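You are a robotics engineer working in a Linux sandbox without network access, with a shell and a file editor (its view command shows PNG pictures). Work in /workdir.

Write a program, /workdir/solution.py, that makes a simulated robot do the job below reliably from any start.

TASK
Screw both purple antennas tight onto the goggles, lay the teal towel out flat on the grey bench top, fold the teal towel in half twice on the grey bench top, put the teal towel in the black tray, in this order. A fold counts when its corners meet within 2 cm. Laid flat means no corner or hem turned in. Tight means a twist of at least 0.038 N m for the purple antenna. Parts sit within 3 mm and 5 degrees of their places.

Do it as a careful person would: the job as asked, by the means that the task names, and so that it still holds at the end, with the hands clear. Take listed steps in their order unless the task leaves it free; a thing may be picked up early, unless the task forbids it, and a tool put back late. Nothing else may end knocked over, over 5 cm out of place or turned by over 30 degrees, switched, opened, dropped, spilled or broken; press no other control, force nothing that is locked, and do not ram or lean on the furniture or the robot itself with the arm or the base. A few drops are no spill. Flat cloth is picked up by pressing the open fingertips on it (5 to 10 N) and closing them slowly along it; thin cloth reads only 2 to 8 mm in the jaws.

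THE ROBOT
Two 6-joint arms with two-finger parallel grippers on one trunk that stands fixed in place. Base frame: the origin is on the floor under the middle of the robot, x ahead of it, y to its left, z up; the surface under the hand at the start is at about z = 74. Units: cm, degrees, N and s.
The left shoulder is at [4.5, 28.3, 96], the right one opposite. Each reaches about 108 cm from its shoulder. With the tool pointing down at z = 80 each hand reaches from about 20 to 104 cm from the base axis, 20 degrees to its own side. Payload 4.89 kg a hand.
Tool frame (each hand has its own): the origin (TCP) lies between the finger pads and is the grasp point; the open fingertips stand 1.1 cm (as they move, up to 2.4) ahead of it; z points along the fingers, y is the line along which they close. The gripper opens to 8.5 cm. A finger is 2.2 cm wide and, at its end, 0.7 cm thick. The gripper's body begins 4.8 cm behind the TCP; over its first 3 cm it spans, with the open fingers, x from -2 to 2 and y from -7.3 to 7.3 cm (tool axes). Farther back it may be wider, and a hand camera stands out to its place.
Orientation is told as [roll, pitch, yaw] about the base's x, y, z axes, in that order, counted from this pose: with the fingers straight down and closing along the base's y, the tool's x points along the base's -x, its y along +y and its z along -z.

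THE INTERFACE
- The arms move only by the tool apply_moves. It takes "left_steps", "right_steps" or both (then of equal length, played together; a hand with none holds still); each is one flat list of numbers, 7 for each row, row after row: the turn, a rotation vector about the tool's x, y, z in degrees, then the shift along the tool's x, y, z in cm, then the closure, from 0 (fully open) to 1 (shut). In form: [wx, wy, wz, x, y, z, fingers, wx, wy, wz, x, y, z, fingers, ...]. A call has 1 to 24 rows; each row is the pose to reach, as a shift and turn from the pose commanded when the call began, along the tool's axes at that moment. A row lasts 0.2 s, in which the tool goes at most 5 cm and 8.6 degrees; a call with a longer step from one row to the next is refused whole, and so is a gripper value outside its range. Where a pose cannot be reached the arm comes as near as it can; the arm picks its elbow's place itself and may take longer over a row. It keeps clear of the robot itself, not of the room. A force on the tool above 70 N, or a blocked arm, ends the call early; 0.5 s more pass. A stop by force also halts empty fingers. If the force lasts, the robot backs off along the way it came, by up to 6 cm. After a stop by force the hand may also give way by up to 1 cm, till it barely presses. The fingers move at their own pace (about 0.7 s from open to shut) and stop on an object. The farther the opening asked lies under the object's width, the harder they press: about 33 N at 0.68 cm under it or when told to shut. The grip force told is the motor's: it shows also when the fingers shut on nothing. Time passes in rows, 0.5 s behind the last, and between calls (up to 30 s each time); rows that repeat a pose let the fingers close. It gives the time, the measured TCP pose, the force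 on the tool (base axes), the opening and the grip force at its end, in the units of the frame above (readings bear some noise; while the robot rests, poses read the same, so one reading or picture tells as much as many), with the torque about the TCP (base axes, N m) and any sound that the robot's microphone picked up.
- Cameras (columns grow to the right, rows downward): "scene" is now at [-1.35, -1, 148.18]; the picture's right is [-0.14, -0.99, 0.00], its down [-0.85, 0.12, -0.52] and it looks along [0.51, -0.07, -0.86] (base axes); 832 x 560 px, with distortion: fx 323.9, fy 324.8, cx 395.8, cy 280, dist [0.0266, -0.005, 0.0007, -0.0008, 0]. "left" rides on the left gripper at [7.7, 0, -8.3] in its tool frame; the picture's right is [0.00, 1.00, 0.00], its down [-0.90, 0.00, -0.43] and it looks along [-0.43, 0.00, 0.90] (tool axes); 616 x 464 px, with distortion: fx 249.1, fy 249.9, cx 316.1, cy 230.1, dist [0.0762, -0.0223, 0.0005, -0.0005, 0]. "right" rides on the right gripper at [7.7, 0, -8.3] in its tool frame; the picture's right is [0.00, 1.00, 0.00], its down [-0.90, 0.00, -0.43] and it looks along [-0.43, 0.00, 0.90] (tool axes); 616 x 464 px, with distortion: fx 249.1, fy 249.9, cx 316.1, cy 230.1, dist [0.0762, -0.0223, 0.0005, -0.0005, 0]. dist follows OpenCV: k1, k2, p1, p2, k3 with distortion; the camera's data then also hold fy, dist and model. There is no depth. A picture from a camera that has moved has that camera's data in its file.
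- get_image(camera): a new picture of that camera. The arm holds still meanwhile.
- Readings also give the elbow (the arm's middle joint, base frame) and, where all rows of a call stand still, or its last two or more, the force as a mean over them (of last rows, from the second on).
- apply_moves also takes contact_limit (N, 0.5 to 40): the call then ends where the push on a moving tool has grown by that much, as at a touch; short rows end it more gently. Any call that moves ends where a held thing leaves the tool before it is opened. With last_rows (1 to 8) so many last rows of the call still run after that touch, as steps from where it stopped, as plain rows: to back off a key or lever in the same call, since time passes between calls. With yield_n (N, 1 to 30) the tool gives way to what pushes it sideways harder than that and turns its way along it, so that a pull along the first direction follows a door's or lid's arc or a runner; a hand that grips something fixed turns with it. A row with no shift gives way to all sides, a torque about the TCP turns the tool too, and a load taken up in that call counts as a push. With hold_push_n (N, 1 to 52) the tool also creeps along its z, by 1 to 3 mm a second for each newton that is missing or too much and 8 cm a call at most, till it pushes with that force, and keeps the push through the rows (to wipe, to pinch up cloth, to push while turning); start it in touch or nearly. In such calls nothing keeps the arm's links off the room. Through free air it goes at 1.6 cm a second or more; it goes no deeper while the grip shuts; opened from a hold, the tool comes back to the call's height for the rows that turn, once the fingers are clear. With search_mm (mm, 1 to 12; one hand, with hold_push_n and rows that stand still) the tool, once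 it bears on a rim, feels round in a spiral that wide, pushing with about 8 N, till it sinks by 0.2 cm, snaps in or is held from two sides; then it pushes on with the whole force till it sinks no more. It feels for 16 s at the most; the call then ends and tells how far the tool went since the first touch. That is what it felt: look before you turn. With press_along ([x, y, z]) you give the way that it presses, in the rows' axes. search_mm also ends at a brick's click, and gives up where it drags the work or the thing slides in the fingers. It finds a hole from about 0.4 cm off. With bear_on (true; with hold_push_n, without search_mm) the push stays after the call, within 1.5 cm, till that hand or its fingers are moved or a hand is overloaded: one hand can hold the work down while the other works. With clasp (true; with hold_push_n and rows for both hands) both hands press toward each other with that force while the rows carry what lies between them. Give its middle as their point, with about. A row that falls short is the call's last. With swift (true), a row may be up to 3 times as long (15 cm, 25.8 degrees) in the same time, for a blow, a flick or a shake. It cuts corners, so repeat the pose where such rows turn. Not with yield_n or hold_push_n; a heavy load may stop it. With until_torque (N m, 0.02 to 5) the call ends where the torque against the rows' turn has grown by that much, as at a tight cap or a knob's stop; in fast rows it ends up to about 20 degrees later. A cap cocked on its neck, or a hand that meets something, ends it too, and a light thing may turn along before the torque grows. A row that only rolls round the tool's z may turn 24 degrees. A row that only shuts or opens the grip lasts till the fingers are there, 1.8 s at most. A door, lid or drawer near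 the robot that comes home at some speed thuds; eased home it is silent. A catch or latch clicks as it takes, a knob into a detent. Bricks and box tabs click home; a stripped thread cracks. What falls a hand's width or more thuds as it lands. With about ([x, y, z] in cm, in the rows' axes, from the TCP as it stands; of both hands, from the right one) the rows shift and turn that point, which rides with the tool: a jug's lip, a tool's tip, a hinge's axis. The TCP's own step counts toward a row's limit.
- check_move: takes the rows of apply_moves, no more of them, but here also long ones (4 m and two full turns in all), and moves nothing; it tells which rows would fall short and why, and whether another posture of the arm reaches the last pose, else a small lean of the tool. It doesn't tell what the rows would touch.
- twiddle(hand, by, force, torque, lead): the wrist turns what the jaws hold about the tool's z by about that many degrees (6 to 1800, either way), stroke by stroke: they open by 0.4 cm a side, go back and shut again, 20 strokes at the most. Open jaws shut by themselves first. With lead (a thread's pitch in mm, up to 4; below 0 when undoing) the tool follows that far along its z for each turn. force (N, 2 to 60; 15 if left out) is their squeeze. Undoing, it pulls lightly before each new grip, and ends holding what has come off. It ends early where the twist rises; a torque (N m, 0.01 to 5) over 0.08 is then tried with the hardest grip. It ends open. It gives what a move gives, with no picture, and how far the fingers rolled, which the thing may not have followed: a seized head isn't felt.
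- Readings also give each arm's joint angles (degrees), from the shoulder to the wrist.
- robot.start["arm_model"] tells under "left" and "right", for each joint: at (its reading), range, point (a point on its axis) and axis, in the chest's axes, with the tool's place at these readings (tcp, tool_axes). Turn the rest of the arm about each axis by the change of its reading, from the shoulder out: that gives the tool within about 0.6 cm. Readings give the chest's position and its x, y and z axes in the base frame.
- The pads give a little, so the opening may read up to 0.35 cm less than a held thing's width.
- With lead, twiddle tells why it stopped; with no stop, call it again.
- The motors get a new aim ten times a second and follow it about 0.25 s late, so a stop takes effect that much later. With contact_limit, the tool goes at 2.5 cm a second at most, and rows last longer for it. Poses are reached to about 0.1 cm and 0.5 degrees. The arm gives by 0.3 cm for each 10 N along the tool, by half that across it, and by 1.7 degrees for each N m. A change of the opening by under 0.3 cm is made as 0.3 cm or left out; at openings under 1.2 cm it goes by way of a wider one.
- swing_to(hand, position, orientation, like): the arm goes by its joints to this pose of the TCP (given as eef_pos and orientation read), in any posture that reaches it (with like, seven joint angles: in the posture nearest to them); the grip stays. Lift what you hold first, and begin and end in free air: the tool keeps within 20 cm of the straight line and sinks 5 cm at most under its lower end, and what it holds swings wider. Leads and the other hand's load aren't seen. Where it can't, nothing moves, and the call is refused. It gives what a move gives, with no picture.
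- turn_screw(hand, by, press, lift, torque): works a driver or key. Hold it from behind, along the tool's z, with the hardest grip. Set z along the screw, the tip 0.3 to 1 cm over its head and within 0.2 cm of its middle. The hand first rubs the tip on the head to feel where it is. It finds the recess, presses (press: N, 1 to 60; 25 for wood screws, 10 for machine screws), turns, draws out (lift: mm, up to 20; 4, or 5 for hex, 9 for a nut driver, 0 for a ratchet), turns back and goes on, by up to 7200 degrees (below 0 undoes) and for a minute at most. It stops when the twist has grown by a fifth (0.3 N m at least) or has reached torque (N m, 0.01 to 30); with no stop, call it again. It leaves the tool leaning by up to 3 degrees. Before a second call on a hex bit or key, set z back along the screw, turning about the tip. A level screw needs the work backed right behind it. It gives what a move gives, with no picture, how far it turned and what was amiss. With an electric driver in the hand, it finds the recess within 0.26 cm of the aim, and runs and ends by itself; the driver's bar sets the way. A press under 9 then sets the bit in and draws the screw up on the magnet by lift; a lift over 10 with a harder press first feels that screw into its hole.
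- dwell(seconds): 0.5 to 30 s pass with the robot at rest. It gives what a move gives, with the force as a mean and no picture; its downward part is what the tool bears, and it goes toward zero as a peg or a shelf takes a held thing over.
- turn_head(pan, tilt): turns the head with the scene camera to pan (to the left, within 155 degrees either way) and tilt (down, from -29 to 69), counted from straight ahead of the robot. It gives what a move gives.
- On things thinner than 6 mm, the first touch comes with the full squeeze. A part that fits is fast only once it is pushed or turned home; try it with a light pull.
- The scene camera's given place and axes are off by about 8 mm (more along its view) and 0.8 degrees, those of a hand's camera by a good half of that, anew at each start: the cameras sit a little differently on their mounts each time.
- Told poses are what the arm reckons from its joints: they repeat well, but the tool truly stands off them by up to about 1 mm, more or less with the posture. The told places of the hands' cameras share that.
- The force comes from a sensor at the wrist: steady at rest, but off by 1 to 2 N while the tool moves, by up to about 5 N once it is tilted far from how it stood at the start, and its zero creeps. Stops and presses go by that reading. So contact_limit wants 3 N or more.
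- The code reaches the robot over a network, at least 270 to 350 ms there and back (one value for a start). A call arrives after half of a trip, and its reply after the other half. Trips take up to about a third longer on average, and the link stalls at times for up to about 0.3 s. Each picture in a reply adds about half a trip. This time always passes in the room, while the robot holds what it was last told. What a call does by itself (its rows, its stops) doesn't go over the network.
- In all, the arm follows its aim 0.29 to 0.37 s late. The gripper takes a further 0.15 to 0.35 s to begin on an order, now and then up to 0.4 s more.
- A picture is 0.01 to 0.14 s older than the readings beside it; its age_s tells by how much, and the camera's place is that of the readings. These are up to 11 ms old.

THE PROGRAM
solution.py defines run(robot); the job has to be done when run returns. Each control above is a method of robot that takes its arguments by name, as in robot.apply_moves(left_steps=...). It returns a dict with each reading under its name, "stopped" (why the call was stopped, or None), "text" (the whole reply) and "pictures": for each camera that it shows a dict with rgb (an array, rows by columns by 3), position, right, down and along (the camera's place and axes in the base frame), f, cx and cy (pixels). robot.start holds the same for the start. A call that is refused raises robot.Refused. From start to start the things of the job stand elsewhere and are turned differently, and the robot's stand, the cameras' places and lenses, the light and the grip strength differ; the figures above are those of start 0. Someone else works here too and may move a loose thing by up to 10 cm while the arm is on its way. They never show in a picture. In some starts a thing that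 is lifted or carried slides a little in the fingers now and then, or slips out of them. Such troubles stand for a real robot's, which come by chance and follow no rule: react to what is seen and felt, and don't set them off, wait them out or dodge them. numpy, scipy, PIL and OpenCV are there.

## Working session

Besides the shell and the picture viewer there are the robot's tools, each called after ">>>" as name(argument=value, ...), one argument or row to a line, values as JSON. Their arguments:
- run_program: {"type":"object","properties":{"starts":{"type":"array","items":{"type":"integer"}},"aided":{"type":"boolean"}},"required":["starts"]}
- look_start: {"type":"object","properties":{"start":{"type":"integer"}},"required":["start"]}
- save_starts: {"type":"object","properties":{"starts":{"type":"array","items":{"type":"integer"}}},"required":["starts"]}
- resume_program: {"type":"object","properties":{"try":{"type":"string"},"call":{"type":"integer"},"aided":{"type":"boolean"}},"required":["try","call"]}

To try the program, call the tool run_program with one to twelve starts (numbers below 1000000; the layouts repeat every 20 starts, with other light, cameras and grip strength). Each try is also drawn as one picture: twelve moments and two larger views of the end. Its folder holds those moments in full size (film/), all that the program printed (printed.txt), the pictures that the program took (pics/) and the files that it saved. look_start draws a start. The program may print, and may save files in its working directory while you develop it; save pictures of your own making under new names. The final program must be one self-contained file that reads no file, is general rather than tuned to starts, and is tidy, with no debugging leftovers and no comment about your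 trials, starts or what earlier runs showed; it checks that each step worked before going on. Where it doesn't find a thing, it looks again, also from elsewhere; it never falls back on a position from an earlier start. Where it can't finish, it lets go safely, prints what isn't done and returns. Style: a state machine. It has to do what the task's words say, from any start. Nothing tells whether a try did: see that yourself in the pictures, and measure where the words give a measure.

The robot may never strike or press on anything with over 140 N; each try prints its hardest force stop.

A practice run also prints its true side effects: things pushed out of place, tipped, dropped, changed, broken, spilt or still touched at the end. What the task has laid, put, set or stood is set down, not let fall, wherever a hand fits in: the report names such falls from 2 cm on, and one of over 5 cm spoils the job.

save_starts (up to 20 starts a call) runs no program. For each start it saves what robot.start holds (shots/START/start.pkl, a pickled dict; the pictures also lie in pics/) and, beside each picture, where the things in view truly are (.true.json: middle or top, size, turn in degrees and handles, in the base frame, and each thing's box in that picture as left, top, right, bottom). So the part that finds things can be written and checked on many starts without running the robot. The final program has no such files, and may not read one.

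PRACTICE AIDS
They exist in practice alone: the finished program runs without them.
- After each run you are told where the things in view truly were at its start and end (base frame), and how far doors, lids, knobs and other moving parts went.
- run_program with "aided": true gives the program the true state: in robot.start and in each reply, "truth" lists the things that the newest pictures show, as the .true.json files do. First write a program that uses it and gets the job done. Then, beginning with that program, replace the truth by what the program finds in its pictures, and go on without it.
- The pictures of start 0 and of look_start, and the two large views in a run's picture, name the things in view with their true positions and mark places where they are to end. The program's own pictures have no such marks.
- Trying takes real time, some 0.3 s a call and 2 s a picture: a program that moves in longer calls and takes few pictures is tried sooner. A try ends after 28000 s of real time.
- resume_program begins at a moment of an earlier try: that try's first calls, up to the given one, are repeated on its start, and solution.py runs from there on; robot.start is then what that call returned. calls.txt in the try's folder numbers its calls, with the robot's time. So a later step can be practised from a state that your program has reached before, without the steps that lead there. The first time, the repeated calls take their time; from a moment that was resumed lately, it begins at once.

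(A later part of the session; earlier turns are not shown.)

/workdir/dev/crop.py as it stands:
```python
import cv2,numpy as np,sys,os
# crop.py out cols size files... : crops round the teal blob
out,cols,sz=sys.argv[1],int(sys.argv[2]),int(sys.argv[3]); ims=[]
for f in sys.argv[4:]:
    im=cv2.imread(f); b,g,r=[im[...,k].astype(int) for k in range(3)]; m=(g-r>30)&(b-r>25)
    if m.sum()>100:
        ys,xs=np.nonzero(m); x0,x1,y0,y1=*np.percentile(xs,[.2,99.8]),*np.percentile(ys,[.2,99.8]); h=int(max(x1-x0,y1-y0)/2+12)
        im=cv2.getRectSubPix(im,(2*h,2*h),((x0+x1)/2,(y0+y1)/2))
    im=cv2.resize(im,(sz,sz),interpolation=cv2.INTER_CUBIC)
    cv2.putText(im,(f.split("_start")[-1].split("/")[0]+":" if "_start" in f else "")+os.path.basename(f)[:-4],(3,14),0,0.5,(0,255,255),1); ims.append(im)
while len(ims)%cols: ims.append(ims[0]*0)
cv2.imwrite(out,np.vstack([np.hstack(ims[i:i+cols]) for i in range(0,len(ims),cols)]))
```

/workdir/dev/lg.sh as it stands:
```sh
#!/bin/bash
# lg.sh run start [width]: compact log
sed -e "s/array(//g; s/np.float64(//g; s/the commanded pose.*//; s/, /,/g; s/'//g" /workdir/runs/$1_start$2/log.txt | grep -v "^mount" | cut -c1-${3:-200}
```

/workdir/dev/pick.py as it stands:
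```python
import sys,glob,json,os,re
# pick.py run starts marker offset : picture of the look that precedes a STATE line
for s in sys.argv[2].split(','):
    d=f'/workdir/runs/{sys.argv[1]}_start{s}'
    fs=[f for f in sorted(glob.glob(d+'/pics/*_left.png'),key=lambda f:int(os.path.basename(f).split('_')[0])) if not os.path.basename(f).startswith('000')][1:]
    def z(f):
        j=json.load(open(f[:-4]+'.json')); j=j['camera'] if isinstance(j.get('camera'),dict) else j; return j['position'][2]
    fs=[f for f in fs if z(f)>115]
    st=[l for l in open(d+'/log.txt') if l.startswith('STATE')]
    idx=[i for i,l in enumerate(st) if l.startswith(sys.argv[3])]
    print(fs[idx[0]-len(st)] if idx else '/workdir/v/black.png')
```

```bash
cd /workdir; for s in 3 10 11 13 15 16 17 9 4 0 7 12; do echo "== $s"; bash dev/lg.sh 035 $s 190 | grep -E "^variant|^START|^GRIP|under|^UNDER|^SET|^FOLD|^SGRIP|^FREE|^STOP|^PROBE" | sed -e 's/variant//'; done
```

```text
== 3
 0 {plan: M,bite: 1.2,low: 1.2,far: 42,trail: 0,drag: 4} 37.0 -6.0422020512197
PROBE -20 77 [ok,ok,ok,ok,ok]
PROBE -20 90 [ok,ok,ok,ok,ok]
PROBE -20 103 [ok,ok,ok,ok,ok]
PROBE -20 115 [ok,ok,ok,ok,ok]
PROBE -36 77 [row 2: the arm would m,row 2: the arm would m,row 2: the arm would m,ok,ok]
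PROBE -36 90 [row 2: the arm would m,ok,ok,ok,ok]
PROBE -36 103 [ok,ok,ok,ok,ok]
PROBE -36 115 [ok,ok,ok,ok,ok]
PROBE -46 77 [row 2: the arm would m,row 2: the arm would m,row 2: the arm would m,ok,ok]
PROBE -46 90 [ok,ok,ok,ok,ok]
PROBE -46 103 [ok,ok,ok,ok,ok]
PROBE -46 115 [ok,ok,ok,ok,ok]
PROBE -56 77 [row 2: the arm would m,row 2: the arm would m,ok,ok,ok]
PROBE -56 90 [ok,ok,ok,ok,ok]
PROBE -56 103 [ok,ok,ok,ok,ok]
PROBE -56 115 [ok,ok,ok,ok,ok]
PROBE -64 77 [ok,ok,ok,ok,ok]
PROBE -64 90 [ok,ok,ok,ok,ok]
PROBE -64 103 [ok,ok,ok,ok,ok]
PROBE -64 115 [ok,ok,ok,ok,ok]
STOP stopped in row 10 (left hand): the force on the tool passed its limit at 70 N (the readings are from after the stop); 
START Ln(-12.3 22.1 0.3) Lf(16.3 20.8 0.9) Rn(-14.2 -21.5 0.3) Rf(14.6 -22.7 0.4) m52.3 (0.99,74.9)
FOLD1 Ln(0.4 14.5 0.9) Lf(-0.0 -14.9 1.5) Rn(-0.1 15.0 0.3) Rf(-0.1 -14.6 0.3) m29.9 (0.48,76.7)
START 3i(-0.1 -14.6 0.3) 4o(-0.0 -14.9 1.5) 1o(0.4 14.5 0.9) 2i(-0.1 15.0 0.3) m29.9 (0.48,76.7)
STOP the arm fell short t: 246.6 | left_eef_pos: [50.77,-1.77,84.86] | left_orientation: [0.1,0.3,44.5] | left_ft_force: [0.4,-1.0,0.3] | left_torque: [0.17,0.04,0.0] | left_gripper_width: 6
SETBACK a move was stopped: the arm fell short t 246.6 [50.77,-1.77,84.86] [0.1,0.3,44.5] F [0.4,-1.0,0.3] w 6.19 gf 0.1  t 246.6 [69.26,-2.34,85.94] [0.1,-0.1,134.8] F [-0.4,-0.6,-0.3] w 6.
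== 10
 1 {plan: D,bite: 1.2,low: 1.2,far: 42,trail: 0,drag: 4} 39.2 0.1011368750383621
START Ln(-13.1 22.1 1.1) Lf(15.7 21.4 0.5) Rn(-16.0 -21.4 0.3) Rf(13.5 -22.1 0.3) m53.2 (0.99,75.1)
GRIP Ln(2.6 42.9 1.1) Lf(31.5 42.1 0.5) Rn(0.4 0.4 2.6) Rf(28.7 -0.8 2.5) m52.0 (0.97,77.6)
  under [ 9.  13.2] [ 10.1 -16. ] skew -1.1 len 29.2 span 28.5
UNDER Ln(-0.1 0.1 0.3) Lf(0.9 -29.5 0.3) Rn(10.0 1.1 9.5) Rf(9.9 -27.5 9.4) m31.9 (0.56,83.9)
SET Ln(-0.1 0.1 0.3) Lf(0.9 -29.5 0.3) Rn(-0.1 -0.4 1.0) Rf(0.8 -28.9 1.0) m29.6 (0.51,75.7)
FOLD1 Ln(-0.1 0.1 0.3) Lf(0.9 -29.5 0.3) Rn(-0.2 -0.3 1.0) Rf(0.8 -28.8 0.9) m29.6 (0.51,75.6)
START 3i(0.5 -14.9 0.3) 4o(0.4 -14.2 0.9) 1o(-0.6 14.3 1.0) 2i(-0.5 14.7 0.3) m29.6 (0.51,75.6)
GRIP 3i(0.8 0.7 2.7) 4o(0.9 0.8 3.0) 1o(-1.2 28.9 1.0) 2i(-1.1 29.3 0.3) m28.7 (0.47,78.6)
  under [7.3 8.6] [  9.8 -11.2] skew -2.5 len 20.0 span 20.1
UNDER 3i(5.6 1.3 7.2) 4o(5.6 1.3 7.6) 1o(2.3 0.9 0.3) 2i(-1.1 -0.8 0.7) m7.0 (0.29,83.0)
SET 3i(0.9 -0.9 1.7) 4o(0.9 -0.9 2.0) 1o(2.2 1.0 0.3) 2i(-1.3 -0.8 0.9) m3.9 (0.28,77.6)
FOLD2 3i(1.1 -0.8 1.1) 4o(1.2 -0.3 1.6) 1o(2.2 1.0 0.3) 2i(-1.3 -0.7 0.6) m3.9 (0.29,77.2)
SGRIP 3i(1.5 -0.8 4.6) 4o(1.4 -0.7 5.0) 1o(1.2 0.3 0.3) 2i(-0.4 0.3 3.5) m2.2 (0.25,80.3)
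FREE 3i(0.4 -0.6 1.9) 4o(0.5 -0.6 2.5) 1o(-4.3 -9.5 0.7) 2i(1.5 1.5 1.0) m12.4 (0.26,79.5)
== 11
 2 {plan: M,bite: 1.8,low: 1.2,far: 42,trail: 0,drag: 4} 39.2 -11.382814025575044
STOP stopped in row 10 (left hand): the force on the tool passed its limit at 70 N (the readings are from after the stop); 
START Ln(-13.9 21.9 0.3) Lf(15.1 22.1 0.5) Rn(-14.0 -22.0 1.1) Rf(15.2 -21.5 0.5) m52.8 (1.0,75.1)
FOLD1 Ln(-0.4 14.7 0.9) Lf(0.3 -14.8 1.1) Rn(0.0 14.8 0.3) Rf(0.0 -14.6 0.3) m29.6 (0.52,75.4)
START 3i(0.0 -14.6 0.3) 4o(0.3 -14.8 1.1) 1o(-0.4 14.7 0.9) 2i(0.0 14.8 0.3) m29.6 (0.52,75.4)
GRIP 3i(-2.2 2.0 4.2) 4o(-3.1 1.6 5.4) 1o(-1.1 28.7 0.9) 2i(-0.6 28.8 0.3) m27.3 (0.44,79.4)
STOP stopped in row 9 (right hand): the held thing left the tool; 
SETBACK a move was stopped: stopped in row 9 (right hand): the held thing left the tool; 
== 13
 3 {plan: D,bite: 1.8,low: 1.2,far: 42,trail: 0,drag: 8} 37.0 -0.8786897303598309
START Ln(-15.9 21.3 0.5) Lf(13.2 22.1 0.6) Rn(-12.6 -22.1 0.3) Rf(15.4 -21.4 0.7) m52.9 (0.99,74.8)
GRIP Ln(-3.5 42.9 0.5) Lf(26.2 43.4 0.6) Rn(0.1 0.2 3.3) Rf(27.5 1.0 2.4) m52.1 (0.95,78.3)
  under [11.2 16.1] [ 10.6 -13.3] skew 0.6 len 29.3 span 28.4
UNDER Ln(-0.1 0.2 0.6) Lf(-0.9 -29.6 0.3) Rn(7.7 -1.8 10.3) Rf(7.7 -30.4 9.3) m31.6 (0.56,85.2)
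SET Ln(-0.1 0.2 0.3) Lf(-0.9 -29.6 0.3) Rn(-0.3 -0.5 1.9) Rf(-0.9 -29.1 1.0) m29.8 (0.51,76.7)
FOLD1 Ln(-0.1 0.2 0.5) Lf(-0.9 -29.6 0.3) Rn(-0.1 -0.3 1.9) Rf(-0.9 -29.1 1.2) m29.8 (0.52,75.9)
START 3i(-0.4 -14.9 0.3) 4o(-0.4 -14.4 1.2) 1o(0.4 14.4 1.9) 2i(0.4 14.9 0.5) m29.8 (0.52,75.9)
GRIP 3i(2.1 1.9 3.0) 4o(1.4 1.3 3.2) 1o(1.5 29.1 1.4) 2i(1.6 29.6 0.4) m28.3 (0.44,79.4)
SETBACK a corner of the towel is not where it was t 248.4 [53.69,25.15,83.21] [0.2,-0.1,-46.8] F [1.2,-0.5,0.1] w 0.20 gf 24.6  t 248.4 [53.75,6.29,83.1] [-0.1,-0.3,42.9] F [-0.1,0.4,-0.4] w
== 15
 4 {plan: M,bite: 1.2,low: 1.2,far: 38,trail: 0,drag: 8} 37.0 3.862596057043996
STOP stopped in row 12 (left hand): the force on the tool passed its limit at 70 N (the readings are from after the stop); 
START Ln(-15.5 21.7 0.7) Lf(13.6 22.0 0.3) Rn(-15.3 -22.0 0.3) Rf(13.7 -21.8 0.3) m52.6 (0.99,74.8)
FOLD1 Ln(-0.5 -15.6 0.3) Lf(0.2 14.3 0.6) Rn(0.5 -14.0 1.0) Rf(-0.2 15.4 0.5) m31.0 (0.52,75.7)
START 3i(-0.5 -15.6 0.3) 4o(0.5 -14.0 1.0) 1o(0.2 14.3 0.6) 2i(-0.2 15.4 0.5) m31.0 (0.52,75.7)
GRIP 3i(-0.9 1.0 2.7) 4o(-1.1 1.3 3.8) 1o(-0.3 29.3 0.7) 2i(-0.8 30.2 0.8) m29.2 (0.47,78.9)
  under [ 7.9 13.1] [ 4.7 -7.5] skew 3.2 len 20.9 span 19.2
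UNDER 3i(8.3 -1.9 7.3) 4o(8.5 -1.6 8.2) 1o(-0.1 0.1 0.3) 2i(2.6 0.1 0.3) m8.8 (0.31,82.8)
  under [ 7.9 13.2] [ 4.7 -7.5] skew 3.2 len 20.9 span 19.2
UNDER 3i(8.3 -1.9 7.3) 4o(8.6 -1.5 8.2) 1o(-0.1 0.2 0.3) 2i(2.7 0.1 0.3) m8.9 (0.31,82.9)
  under [ 7.8 13.2] [ 4.6 -7.3] skew 3.2 len 20.8 span 19.2
UNDER 3i(8.4 -2.0 7.3) 4o(8.7 -1.7 8.2) 1o(-0.1 0.1 0.3) 2i(2.7 0.0 0.3) m9.0 (0.31,82.9)
SET 3i(1.1 0.9 1.7) 4o(1.4 1.2 2.7) 1o(-0.2 0.1 0.3) 2i(2.6 0.0 0.3) m2.8 (0.27,77.6)
FOLD2 3i(1.0 1.2 1.2) 4o(1.2 0.7 2.3) 1o(-0.2 0.0 0.3) 2i(2.6 0.0 0.3) m2.8 (0.27,77.3)
SGRIP 3i(1.2 1.2 4.7) 4o(1.3 1.3 5.6) 1o(1.0 0.9 2.4) 2i(2.3 1.8 2.6) m1.6 (0.25,80.4)
FREE 3i(1.2 0.4 1.4) 4o(1.3 0.5 2.4) 1o(2.0 -0.6 0.7) 2i(-5.5 5.4 0.7) m9.6 (0.25,79.6)
== 16
 5 {plan: D,bite: 1.2,low: 1.2,far: 38,trail: 0,drag: 8} 37.0 -7.253040526997236
STOP stopped in row 9 (left hand): the force on the tool passed its limit at 70 N (the readings are from after the stop); 
START Ln(-13.3 22.7 0.3) Lf(15.8 20.9 0.5) Rn(-15.7 -21.1 0.7) Rf(13.1 -22.6 0.3) m52.5 (0.99,74.9)
GRIP Ln(1.2 41.6 0.3) Lf(30.9 41.5 0.5) Rn(-0.4 -0.5 3.1) Rf(27.6 -1.0 2.5) m52.4 (0.93,77.6)
  under [ 5.1 12.6] [  7.  -16.5] skew -1.9 len 29.2 span 27.2
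UNDER Ln(-0.1 0.1 0.3) Lf(1.9 -29.6 0.3) Rn(13.1 1.8 9.9) Rf(14.0 -26.1 9.3) m33.3 (0.6,84.3)
  under [ 4.9 12.4] [  6.6 -16.7] skew -1.7 len 29.1 span 27.2
UNDER Ln(-0.0 0.2 0.3) Lf(1.7 -29.6 0.3) Rn(13.3 2.0 9.9) Rf(14.2 -25.9 9.3) m33.7 (0.6,84.3)
  under [ 5.  12.4] [  6.8 -16.7] skew -1.8 len 29.2 span 27.2
UNDER Ln(-0.0 0.1 0.3) Lf(1.8 -29.6 0.3) Rn(13.2 1.9 9.9) Rf(14.1 -25.9 9.3) m33.5 (0.59,84.3)
SET Ln(-0.4 0.1 0.3) Lf(1.8 -29.6 0.3) Rn(-0.9 -0.3 1.5) Rf(1.7 -28.1 1.0) m29.8 (0.5,76.0)
FOLD1 Ln(-0.1 0.3 0.3) Lf(1.8 -29.6 0.3) Rn(-0.3 0.6 0.8) Rf(1.6 -28.0 0.9) m30.3 (0.51,76.1)
START 3i(1.0 -15.4 0.3) 4o(0.9 -13.8 0.9) 1o(-1.0 14.8 0.8) 2i(-0.9 14.5 0.3) m30.3 (0.51,76.1)
GRIP 3i(1.4 1.7 3.2) 4o(1.0 1.2 3.5) 1o(-1.5 29.9 0.8) 2i(-1.4 29.6 0.3) m28.8 (0.47,79.9)
SETBACK a corner of the towel is not where it was t 220.5 [53.76,25.49,83.31] [0.3,-0.1,-47.1] F [0.4,0.1,-0.1] w 0.19 gf 34.7  t 220.5 [53.77,5.9,83.27] [0.2,0.3,43.3] F [0.4,0.3,0.1] w 0.7
== 17
 6 {plan: M,bite: 1.8,low: 1.2,far: 38,trail: 1,drag: 4} 37.0 -8.517119191866037
STOP stopped in row 9 (left hand): the force on the tool passed its limit at 70 N (the readings are from after the stop); 
START Ln(-12.4 22.3 0.5) Lf(16.5 21.2 0.5) Rn(-14.9 -21.4 0.5) Rf(14.3 -22.2 0.3) m52.9 (1.0,74.7)
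FOLD1 Ln(0.5 14.6 1.2) Lf(-0.1 -15.1 0.9) Rn(-0.2 15.1 0.3) Rf(-0.1 -14.8 0.3) m30.2 (0.5,77.1)
START 3i(-0.1 -14.8 0.3) 4o(-0.1 -15.1 0.9) 1o(0.5 14.6 1.2) 2i(-0.2 15.1 0.3) m30.2 (0.5,77.1)
GRIP 3i(-1.1 1.3 3.5) 4o(-1.4 1.2 2.8) 1o(0.7 28.5 1.2) 2i(0.0 29.6 0.3) m28.4 (0.46,79.1)
  under [ 9.4 10.1] [ 6.6 -9.5] skew 2.8 len 19.8 span 19.1
UNDER 3i(6.1 -0.2 8.0) 4o(6.2 0.1 7.3) 1o(5.7 -1.3 0.3) 2i(-0.4 0.1 0.4) m6.6 (0.28,83.5)
  under [9.4 9.7] [ 6.  -9.5] skew 3.5 len 19.5 span 19.1
UNDER 3i(6.7 -0.2 8.0) 4o(6.8 0.2 7.3) 1o(5.9 -1.4 0.3) 2i(-0.5 0.1 0.4) m7.3 (0.28,83.5)
  under [9.5 9.8] [ 6.4 -9.6] skew 3.1 len 19.6 span 19.1
UNDER 3i(6.3 0.0 8.0) 4o(6.4 0.3 7.3) 1o(5.4 -1.4 0.3) 2i(-0.4 0.0 0.3) m6.8 (0.28,83.5)
SET 3i(1.3 0.9 2.5) 4o(1.4 1.3 1.8) 1o(5.4 -1.4 0.3) 2i(-0.4 0.0 0.3) m6.0 (0.28,78.3)
FOLD2 3i(1.2 0.6 1.7) 4o(0.4 1.3 1.3) 1o(5.4 -1.4 0.3) 2i(-0.4 0.0 0.4) m6.0 (0.28,77.5)
SGRIP 3i(1.1 0.9 4.5) 4o(0.6 0.9 4.2) 1o(4.7 -1.0 0.3) 2i(0.1 0.4 3.2) m4.8 (0.26,79.7)
STOP the arm fell short t: 253.9 | left_eef_pos: [41.94,49.97,104.08] | left_orientation: [0.1,0.2,0.2] | left_ft_force: [0.1,-0.4,-0.1] | left_torque: [0.06,0.03,0.0] | left_gripper_width: 
SETBACK a move was stopped: the arm fell short t 253.9 [41.94,49.97,104.08] [0.1,0.2,0.2] F [0.1,-0.4,-0.1] w 8.51 gf 0.0  t 253.9 [34.08,-50.43,112.78] [4.4,-22.1,146.6] F [0.0,0.4,-0.7] w 
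== 9
 7 {plan: D,bite: 1.8,low: 1.2,far: 38,trail: 1,drag: 4} 37.0 5.0230019402929065
STOP stopped in row 13 (left hand): the force on the tool passed its limit at 70 N (the readings are from after the stop); 
START Ln(-14.1 21.8 0.3) Lf(15.2 21.6 0.5) Rn(-15.1 -21.6 0.3) Rf(14.1 -21.9 0.3) m52.8 (1.0,74.9)
GRIP Ln(-0.0 41.6 0.3) Lf(29.6 42.8 0.5) Rn(-0.5 -0.4 3.4) Rf(27.6 0.2 2.6) m52.7 (0.94,77.7)
  under [ 5.1 12.4] [  6.7 -17. ] skew -1.6 len 29.5 span 27.5
UNDER Ln(-0.2 -0.0 0.8) Lf(1.9 -29.7 0.3) Rn(12.9 2.2 9.7) Rf(14.4 -25.7 9.4) m33.7 (0.6,84.3)
  under [ 5.6 12.4] [  7. -17.] skew -1.4 len 29.5 span 27.5
UNDER Ln(-0.2 -0.0 0.8) Lf(1.6 -29.7 0.3) Rn(12.5 2.2 9.8) Rf(14.0 -25.7 9.4) m33.7 (0.6,84.2)
  under [ 5.4 12.1] [  7.1 -17.3] skew -1.7 len 29.4 span 27.5
UNDER Ln(-0.2 0.0 0.8) Lf(2.0 -29.7 0.3) Rn(12.7 2.4 9.7) Rf(14.1 -25.4 9.4) m33.8 (0.6,84.3)
SET Ln(-1.0 0.0 0.2) Lf(1.9 -29.7 0.3) Rn(-1.1 -0.3 1.5) Rf(2.0 -27.9 1.0) m29.8 (0.51,76.0)
FOLD1 Ln(-0.1 1.0 0.5) Lf(1.4 -28.8 0.3) Rn(-0.0 1.0 1.1) Rf(1.7 -27.5 0.9) m29.8 (0.51,75.8)
START 3i(0.6 -15.2 0.3) 4o(1.0 -13.9 0.9) 1o(-0.8 14.6 1.1) 2i(-0.9 14.6 0.5) m29.8 (0.51,75.8)
GRIP 3i(1.4 1.6 2.6) 4o(1.4 1.6 3.3) 1o(-0.9 29.6 1.0) 2i(-1.1 29.5 0.4) m28.1 (0.45,78.8)
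  under [6.  8.9] [  8.4 -10.4] skew -2.4 len 19.4 span 18.1
UNDER 3i(6.9 -0.2 7.0) 4o(6.8 -0.1 7.7) 1o(3.2 0.8 0.5) 2i(-0.2 0.0 0.3) m7.1 (0.29,83.4)
SET 3i(1.4 -1.5 1.5) 4o(1.4 -1.5 2.2) 1o(3.2 0.9 0.5) 2i(-0.2 0.2 0.3) m3.5 (0.27,77.9)
FOLD2 3i(1.3 -1.3 1.0) 4o(1.5 -0.6 1.2) 1o(3.2 1.0 0.5) 2i(-0.2 0.2 0.3) m3.5 (0.27,78.4)
SGRIP 3i(1.5 -1.8 3.4) 4o(1.6 -2.0 4.2) 1o(1.2 -0.9 2.6) 2i(-0.4 0.3 2.6) m3.0 (0.23,80.4)
FREE 3i(-0.5 -0.2 2.1) 4o(-13.6 1.1 1.3) 1o(-10.4 -0.7 0.7) 2i(2.2 0.7 0.7) m15.8 (0.24,82.3)
== 4
 8 {plan: M,bite: 1.2,low: 2.0,far: 42,trail: 1,drag: 4} 39.2 -4.718827479165407
START Ln(-13.8 21.7 0.3) Lf(15.2 21.8 0.3) Rn(-13.7 -21.8 0.7) Rf(15.2 -21.8 0.3) m52.3 (1.0,74.7)
STOP stopped in row 7 (right hand): the arm was blocked (forearm on something outside); 
SETBACK a move was stopped: stopped in row 7 (right hand): the arm was blocked (forearm on something outside); 
== 0
 9 {plan: D,bite: 1.2,low: 2.0,far: 42,trail: 1,drag: 8} 37.0 7.590941156007315
STOP stopped in row 11 (left hand): the force on the tool passed its limit at 70 N (the readings are from after the stop); 
START Ln(-13.0 22.1 0.3) Lf(15.4 21.4 0.3) Rn(-15.9 -21.4 0.5) Rf(13.6 -22.0 0.3) m53.0 (1.0,74.5)
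GRIP Ln(2.5 42.9 0.3) Lf(31.2 42.2 0.3) Rn(0.2 0.3 2.5) Rf(28.6 -0.7 2.5) m52.1 (0.96,77.5)
  under [10.6 14.5] [ 10.5 -14.6] skew 0.1 len 29.1 span 28.1
UNDER Ln(-0.1 0.3 0.8) Lf(-0.1 -29.4 0.4) Rn(8.4 -0.3 9.4) Rf(8.4 -28.6 9.3) m30.3 (0.55,84.3)
SET Ln(-0.1 0.3 0.4) Lf(-0.1 -29.4 0.3) Rn(-0.2 -0.3 1.1) Rf(-0.3 -28.6 1.0) m29.7 (0.5,75.9)
FOLD1 Ln(-0.1 0.3 0.5) Lf(-0.1 -29.4 0.3) Rn(-0.1 -0.2 1.5) Rf(-0.3 -28.6 0.8) m29.7 (0.51,75.6)
START 3i(0.0 -14.9 0.3) 4o(-0.2 -14.1 0.8) 1o(0.0 14.3 1.5) 2i(0.0 14.8 0.5) m29.7 (0.51,75.6)
GRIP 3i(0.9 0.8 3.2) 4o(0.8 0.9 3.2) 1o(0.6 29.1 1.3) 2i(0.6 29.5 0.5) m28.7 (0.46,78.9)
  under [7.8 8.4] [ 10.1 -11.7] skew -2.3 len 20.3 span 19.4
UNDER 3i(4.7 1.2 7.7) 4o(5.1 1.1 7.7) 1o(2.2 0.6 0.3) 2i(-0.8 -0.6 0.3) m6.1 (0.28,83.4)
SET 3i(0.6 -0.9 2.9) 4o(0.9 -0.9 2.9) 1o(2.2 0.6 0.3) 2i(-0.8 -0.6 0.3) m3.2 (0.27,78.7)
FOLD2 3i(0.4 -0.9 1.2) 4o(0.8 -0.5 1.7) 1o(2.2 0.6 0.3) 2i(-0.8 -0.6 0.3) m3.2 (0.27,78.3)
SGRIP 3i(0.7 -0.5 4.2) 4o(1.3 -0.5 4.2) 1o(1.3 -0.6 2.5) 2i(-0.4 0.2 3.2) m1.9 (0.22,79.8)
FREE 3i(2.7 -2.0 1.2) 4o(2.8 -2.0 1.8) 1o(-9.2 1.3 0.7) 2i(2.9 -1.0 0.7) m12.4 (0.2,79.8)
== 7
 10 {plan: M,bite: 1.8,low: 2.0,far: 42,trail: 1,drag: 8} 37.0 1.8080408421142327
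START Ln(-12.7 21.9 0.3) Lf(16.2 21.0 0.5) Rn(-15.3 -21.7 0.3) Rf(14.0 -22.5 0.3) m53.1 (0.99,74.6)
FOLD1 Ln(-0.2 14.6 0.9) Lf(-0.2 -15.2 1.2) Rn(0.1 15.3 0.3) Rf(0.3 -14.5 0.7) m30.5 (0.52,75.2)
START 3i(0.3 -14.5 0.7) 4o(-0.2 -15.2 1.2) 1o(-0.2 14.6 0.9) 2i(0.1 15.3 0.3) m30.5 (0.52,75.2)
GRIP 3i(-1.9 2.0 2.8) 4o(-2.0 1.9 2.8) 1o(0.2 27.7 0.9) 2i(0.5 28.4 0.3) m26.6 (0.44,79.9)
  under [13.4 10.9] [10.  -7.5] skew 3.5 len 18.7 span 18.2
UNDER 3i(3.3 -1.2 7.0) 4o(3.6 -0.8 7.0) 1o(5.0 -1.8 0.6) 2i(-0.4 0.1 0.3) m5.7 (0.26,84.0)
  under [13.3 11.8] [ 9.8 -7. ] skew 3.6 len 19.2 span 18.2
UNDER 3i(3.5 -1.6 7.0) 4o(3.7 -1.3 7.0) 1o(5.0 -2.7 0.8) 2i(-0.5 0.1 0.3) m6.2 (0.25,84.1)
  under [13.6 10.9] [10.3 -7.7] skew 3.4 len 18.9 span 18.2
UNDER 3i(3.0 -0.9 7.0) 4o(3.3 -0.5 7.0) 1o(4.8 -2.2 0.8) 2i(-0.4 0.1 0.3) m5.7 (0.24,84.1)
SET 3i(1.9 1.4 2.3) 4o(2.2 1.8 2.2) 1o(4.8 -2.2 0.8) 2i(-0.4 0.1 0.3) m5.7 (0.26,79.7)
FOLD2 3i(0.8 1.7 0.9) 4o(-0.5 2.9 0.8) 1o(4.8 -2.2 0.9) 2i(-0.4 0.1 0.3) m7.4 (0.27,78.4)
SGRIP 3i(1.6 1.1 3.6) 4o(0.6 0.7 3.3) 1o(2.8 -0.3 1.3) 2i(-0.1 -0.1 2.3) m2.9 (0.23,80.1)
FREE 3i(-0.5 -2.3 1.2) 4o(0.3 -3.5 1.2) 1o(-2.5 1.6 0.7) 2i(-0.2 -4.7 0.7) m6.7 (0.23,79.9)
== 12
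 11 {plan: D,bite: 1.8,low: 2.0,far: 42,trail: 1,drag: 8} 37.0 9.014808320835758
START Ln(-13.5 22.3 0.3) Lf(15.5 21.2 0.8) Rn(-15.6 -21.0 0.3) Rf(13.5 -22.3 0.5) m52.4 (0.98,74.8)
GRIP Ln(1.8 42.9 0.3) Lf(31.0 41.7 0.7) Rn(0.4 0.2 2.7) Rf(28.5 -0.9 2.4) m51.6 (0.95,77.4)
  under [ 9.7 13.4] [ 10.2 -15.7] skew -0.5 len 29.1 span 28.8
UNDER Ln(-0.0 0.3 1.0) Lf(0.5 -29.4 0.3) Rn(9.2 1.2 9.5) Rf(9.3 -27.8 9.3) m31.8 (0.56,84.1)
SET Ln(-0.3 0.3 0.3) Lf(0.4 -29.4 0.3) Rn(-0.2 -0.0 1.1) Rf(0.3 -29.0 0.9) m29.7 (0.51,75.8)
FOLD1 Ln(-0.2 0.4 0.5) Lf(0.5 -29.4 0.3) Rn(-0.3 -0.4 1.0) Rf(0.5 -29.0 1.3) m29.8 (0.51,75.7)
START 3i(0.4 -14.8 0.3) 4o(0.4 -14.4 1.3) 1o(-0.4 14.2 1.0) 2i(-0.3 15.0 0.5) m29.8 (0.51,75.7)
GRIP 3i(1.8 1.6 2.9) 4o(1.4 1.2 3.4) 1o(0.2 28.8 1.0) 2i(0.4 29.6 0.5) m28.4 (0.44,79.2)
  under [9.4 5.8] [ 13.5 -14.2] skew -4.1 len 20.4 span 18.2
UNDER 3i(3.5 2.9 7.3) 4o(3.2 3.3 7.8) 1o(1.6 0.2 0.5) 2i(-0.4 -0.3 0.3) m5.1 (0.25,83.5)
  under [9.1 5.3] [ 13.3 -14.4] skew -4.3 len 20.1 span 18.2
UNDER 3i(3.9 3.5 7.3) 4o(3.5 3.9 7.8) 1o(2.2 0.2 0.4) 2i(-0.3 -0.2 0.3) m5.6 (0.25,83.5)
  under [9.  5.1] [ 13.3 -14.5] skew -4.4 len 20.1 span 18.2
UNDER 3i(4.0 3.6 7.4) 4o(3.6 4.0 7.8) 1o(2.2 0.2 0.4) 2i(-0.3 -0.2 0.3) m5.7 (0.25,83.5)
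SET 3i(1.6 -1.3 2.6) 4o(1.2 -1.0 3.0) 1o(2.2 0.2 0.4) 2i(-0.3 -0.3 0.3) m2.5 (0.26,78.8)
FOLD2 3i(0.6 -2.1 1.1) 4o(0.1 -1.3 1.6) 1o(2.2 0.2 0.4) 2i(-0.3 -0.3 0.3) m2.8 (0.27,78.0)
SGRIP 3i(1.8 -1.6 3.6) 4o(0.6 -0.4 6.8) 1o(2.1 -1.2 3.4) 2i(0.5 -0.4 3.7) m1.8 (0.24,81.0)
FREE 3i(0.5 0.4 1.7) 4o(2.0 1.0 1.1) 1o(0.6 -0.9 1.2) 2i(1.5 0.9 0.7) m2.4 (0.22,79.9)
```

```bash
cd /workdir && grep -h "^variant" runs/029_start{0,14,19,7,8}/log.txt; python3 dev/crop.py v/a.png 5 300 $(python3 dev/pick.py 029 0,14,19,7,8 "STATE 2") $(python3 dev/pick.py 035 10,15,9,0,12 "STATE 2")
```

```text
variant 8 {'delta': 0.6, 'slack': 0.0, 'arc': 0.3, 'rarc': 2.0} 37.0 7.590941156007315
variant 1 {'delta': 0.6, 'slack': 0.8, 'arc': 0.3, 'rarc': 0} 44.2 -9.088335145481544
variant 10 {'delta': 0.6, 'slack': 0.0, 'arc': 1.3, 'rarc': 2.0} 44.2 11.882746604620156
variant 11 {'delta': 0.6, 'slack': 0.8, 'arc': 1.3, 'rarc': 2.0} 37.0 1.8080408421142327
variant 7 {'delta': 0.6, 'slack': 0.8, 'arc': 1.3, 'rarc': 1.0} 37.0 4.198977323974869
```

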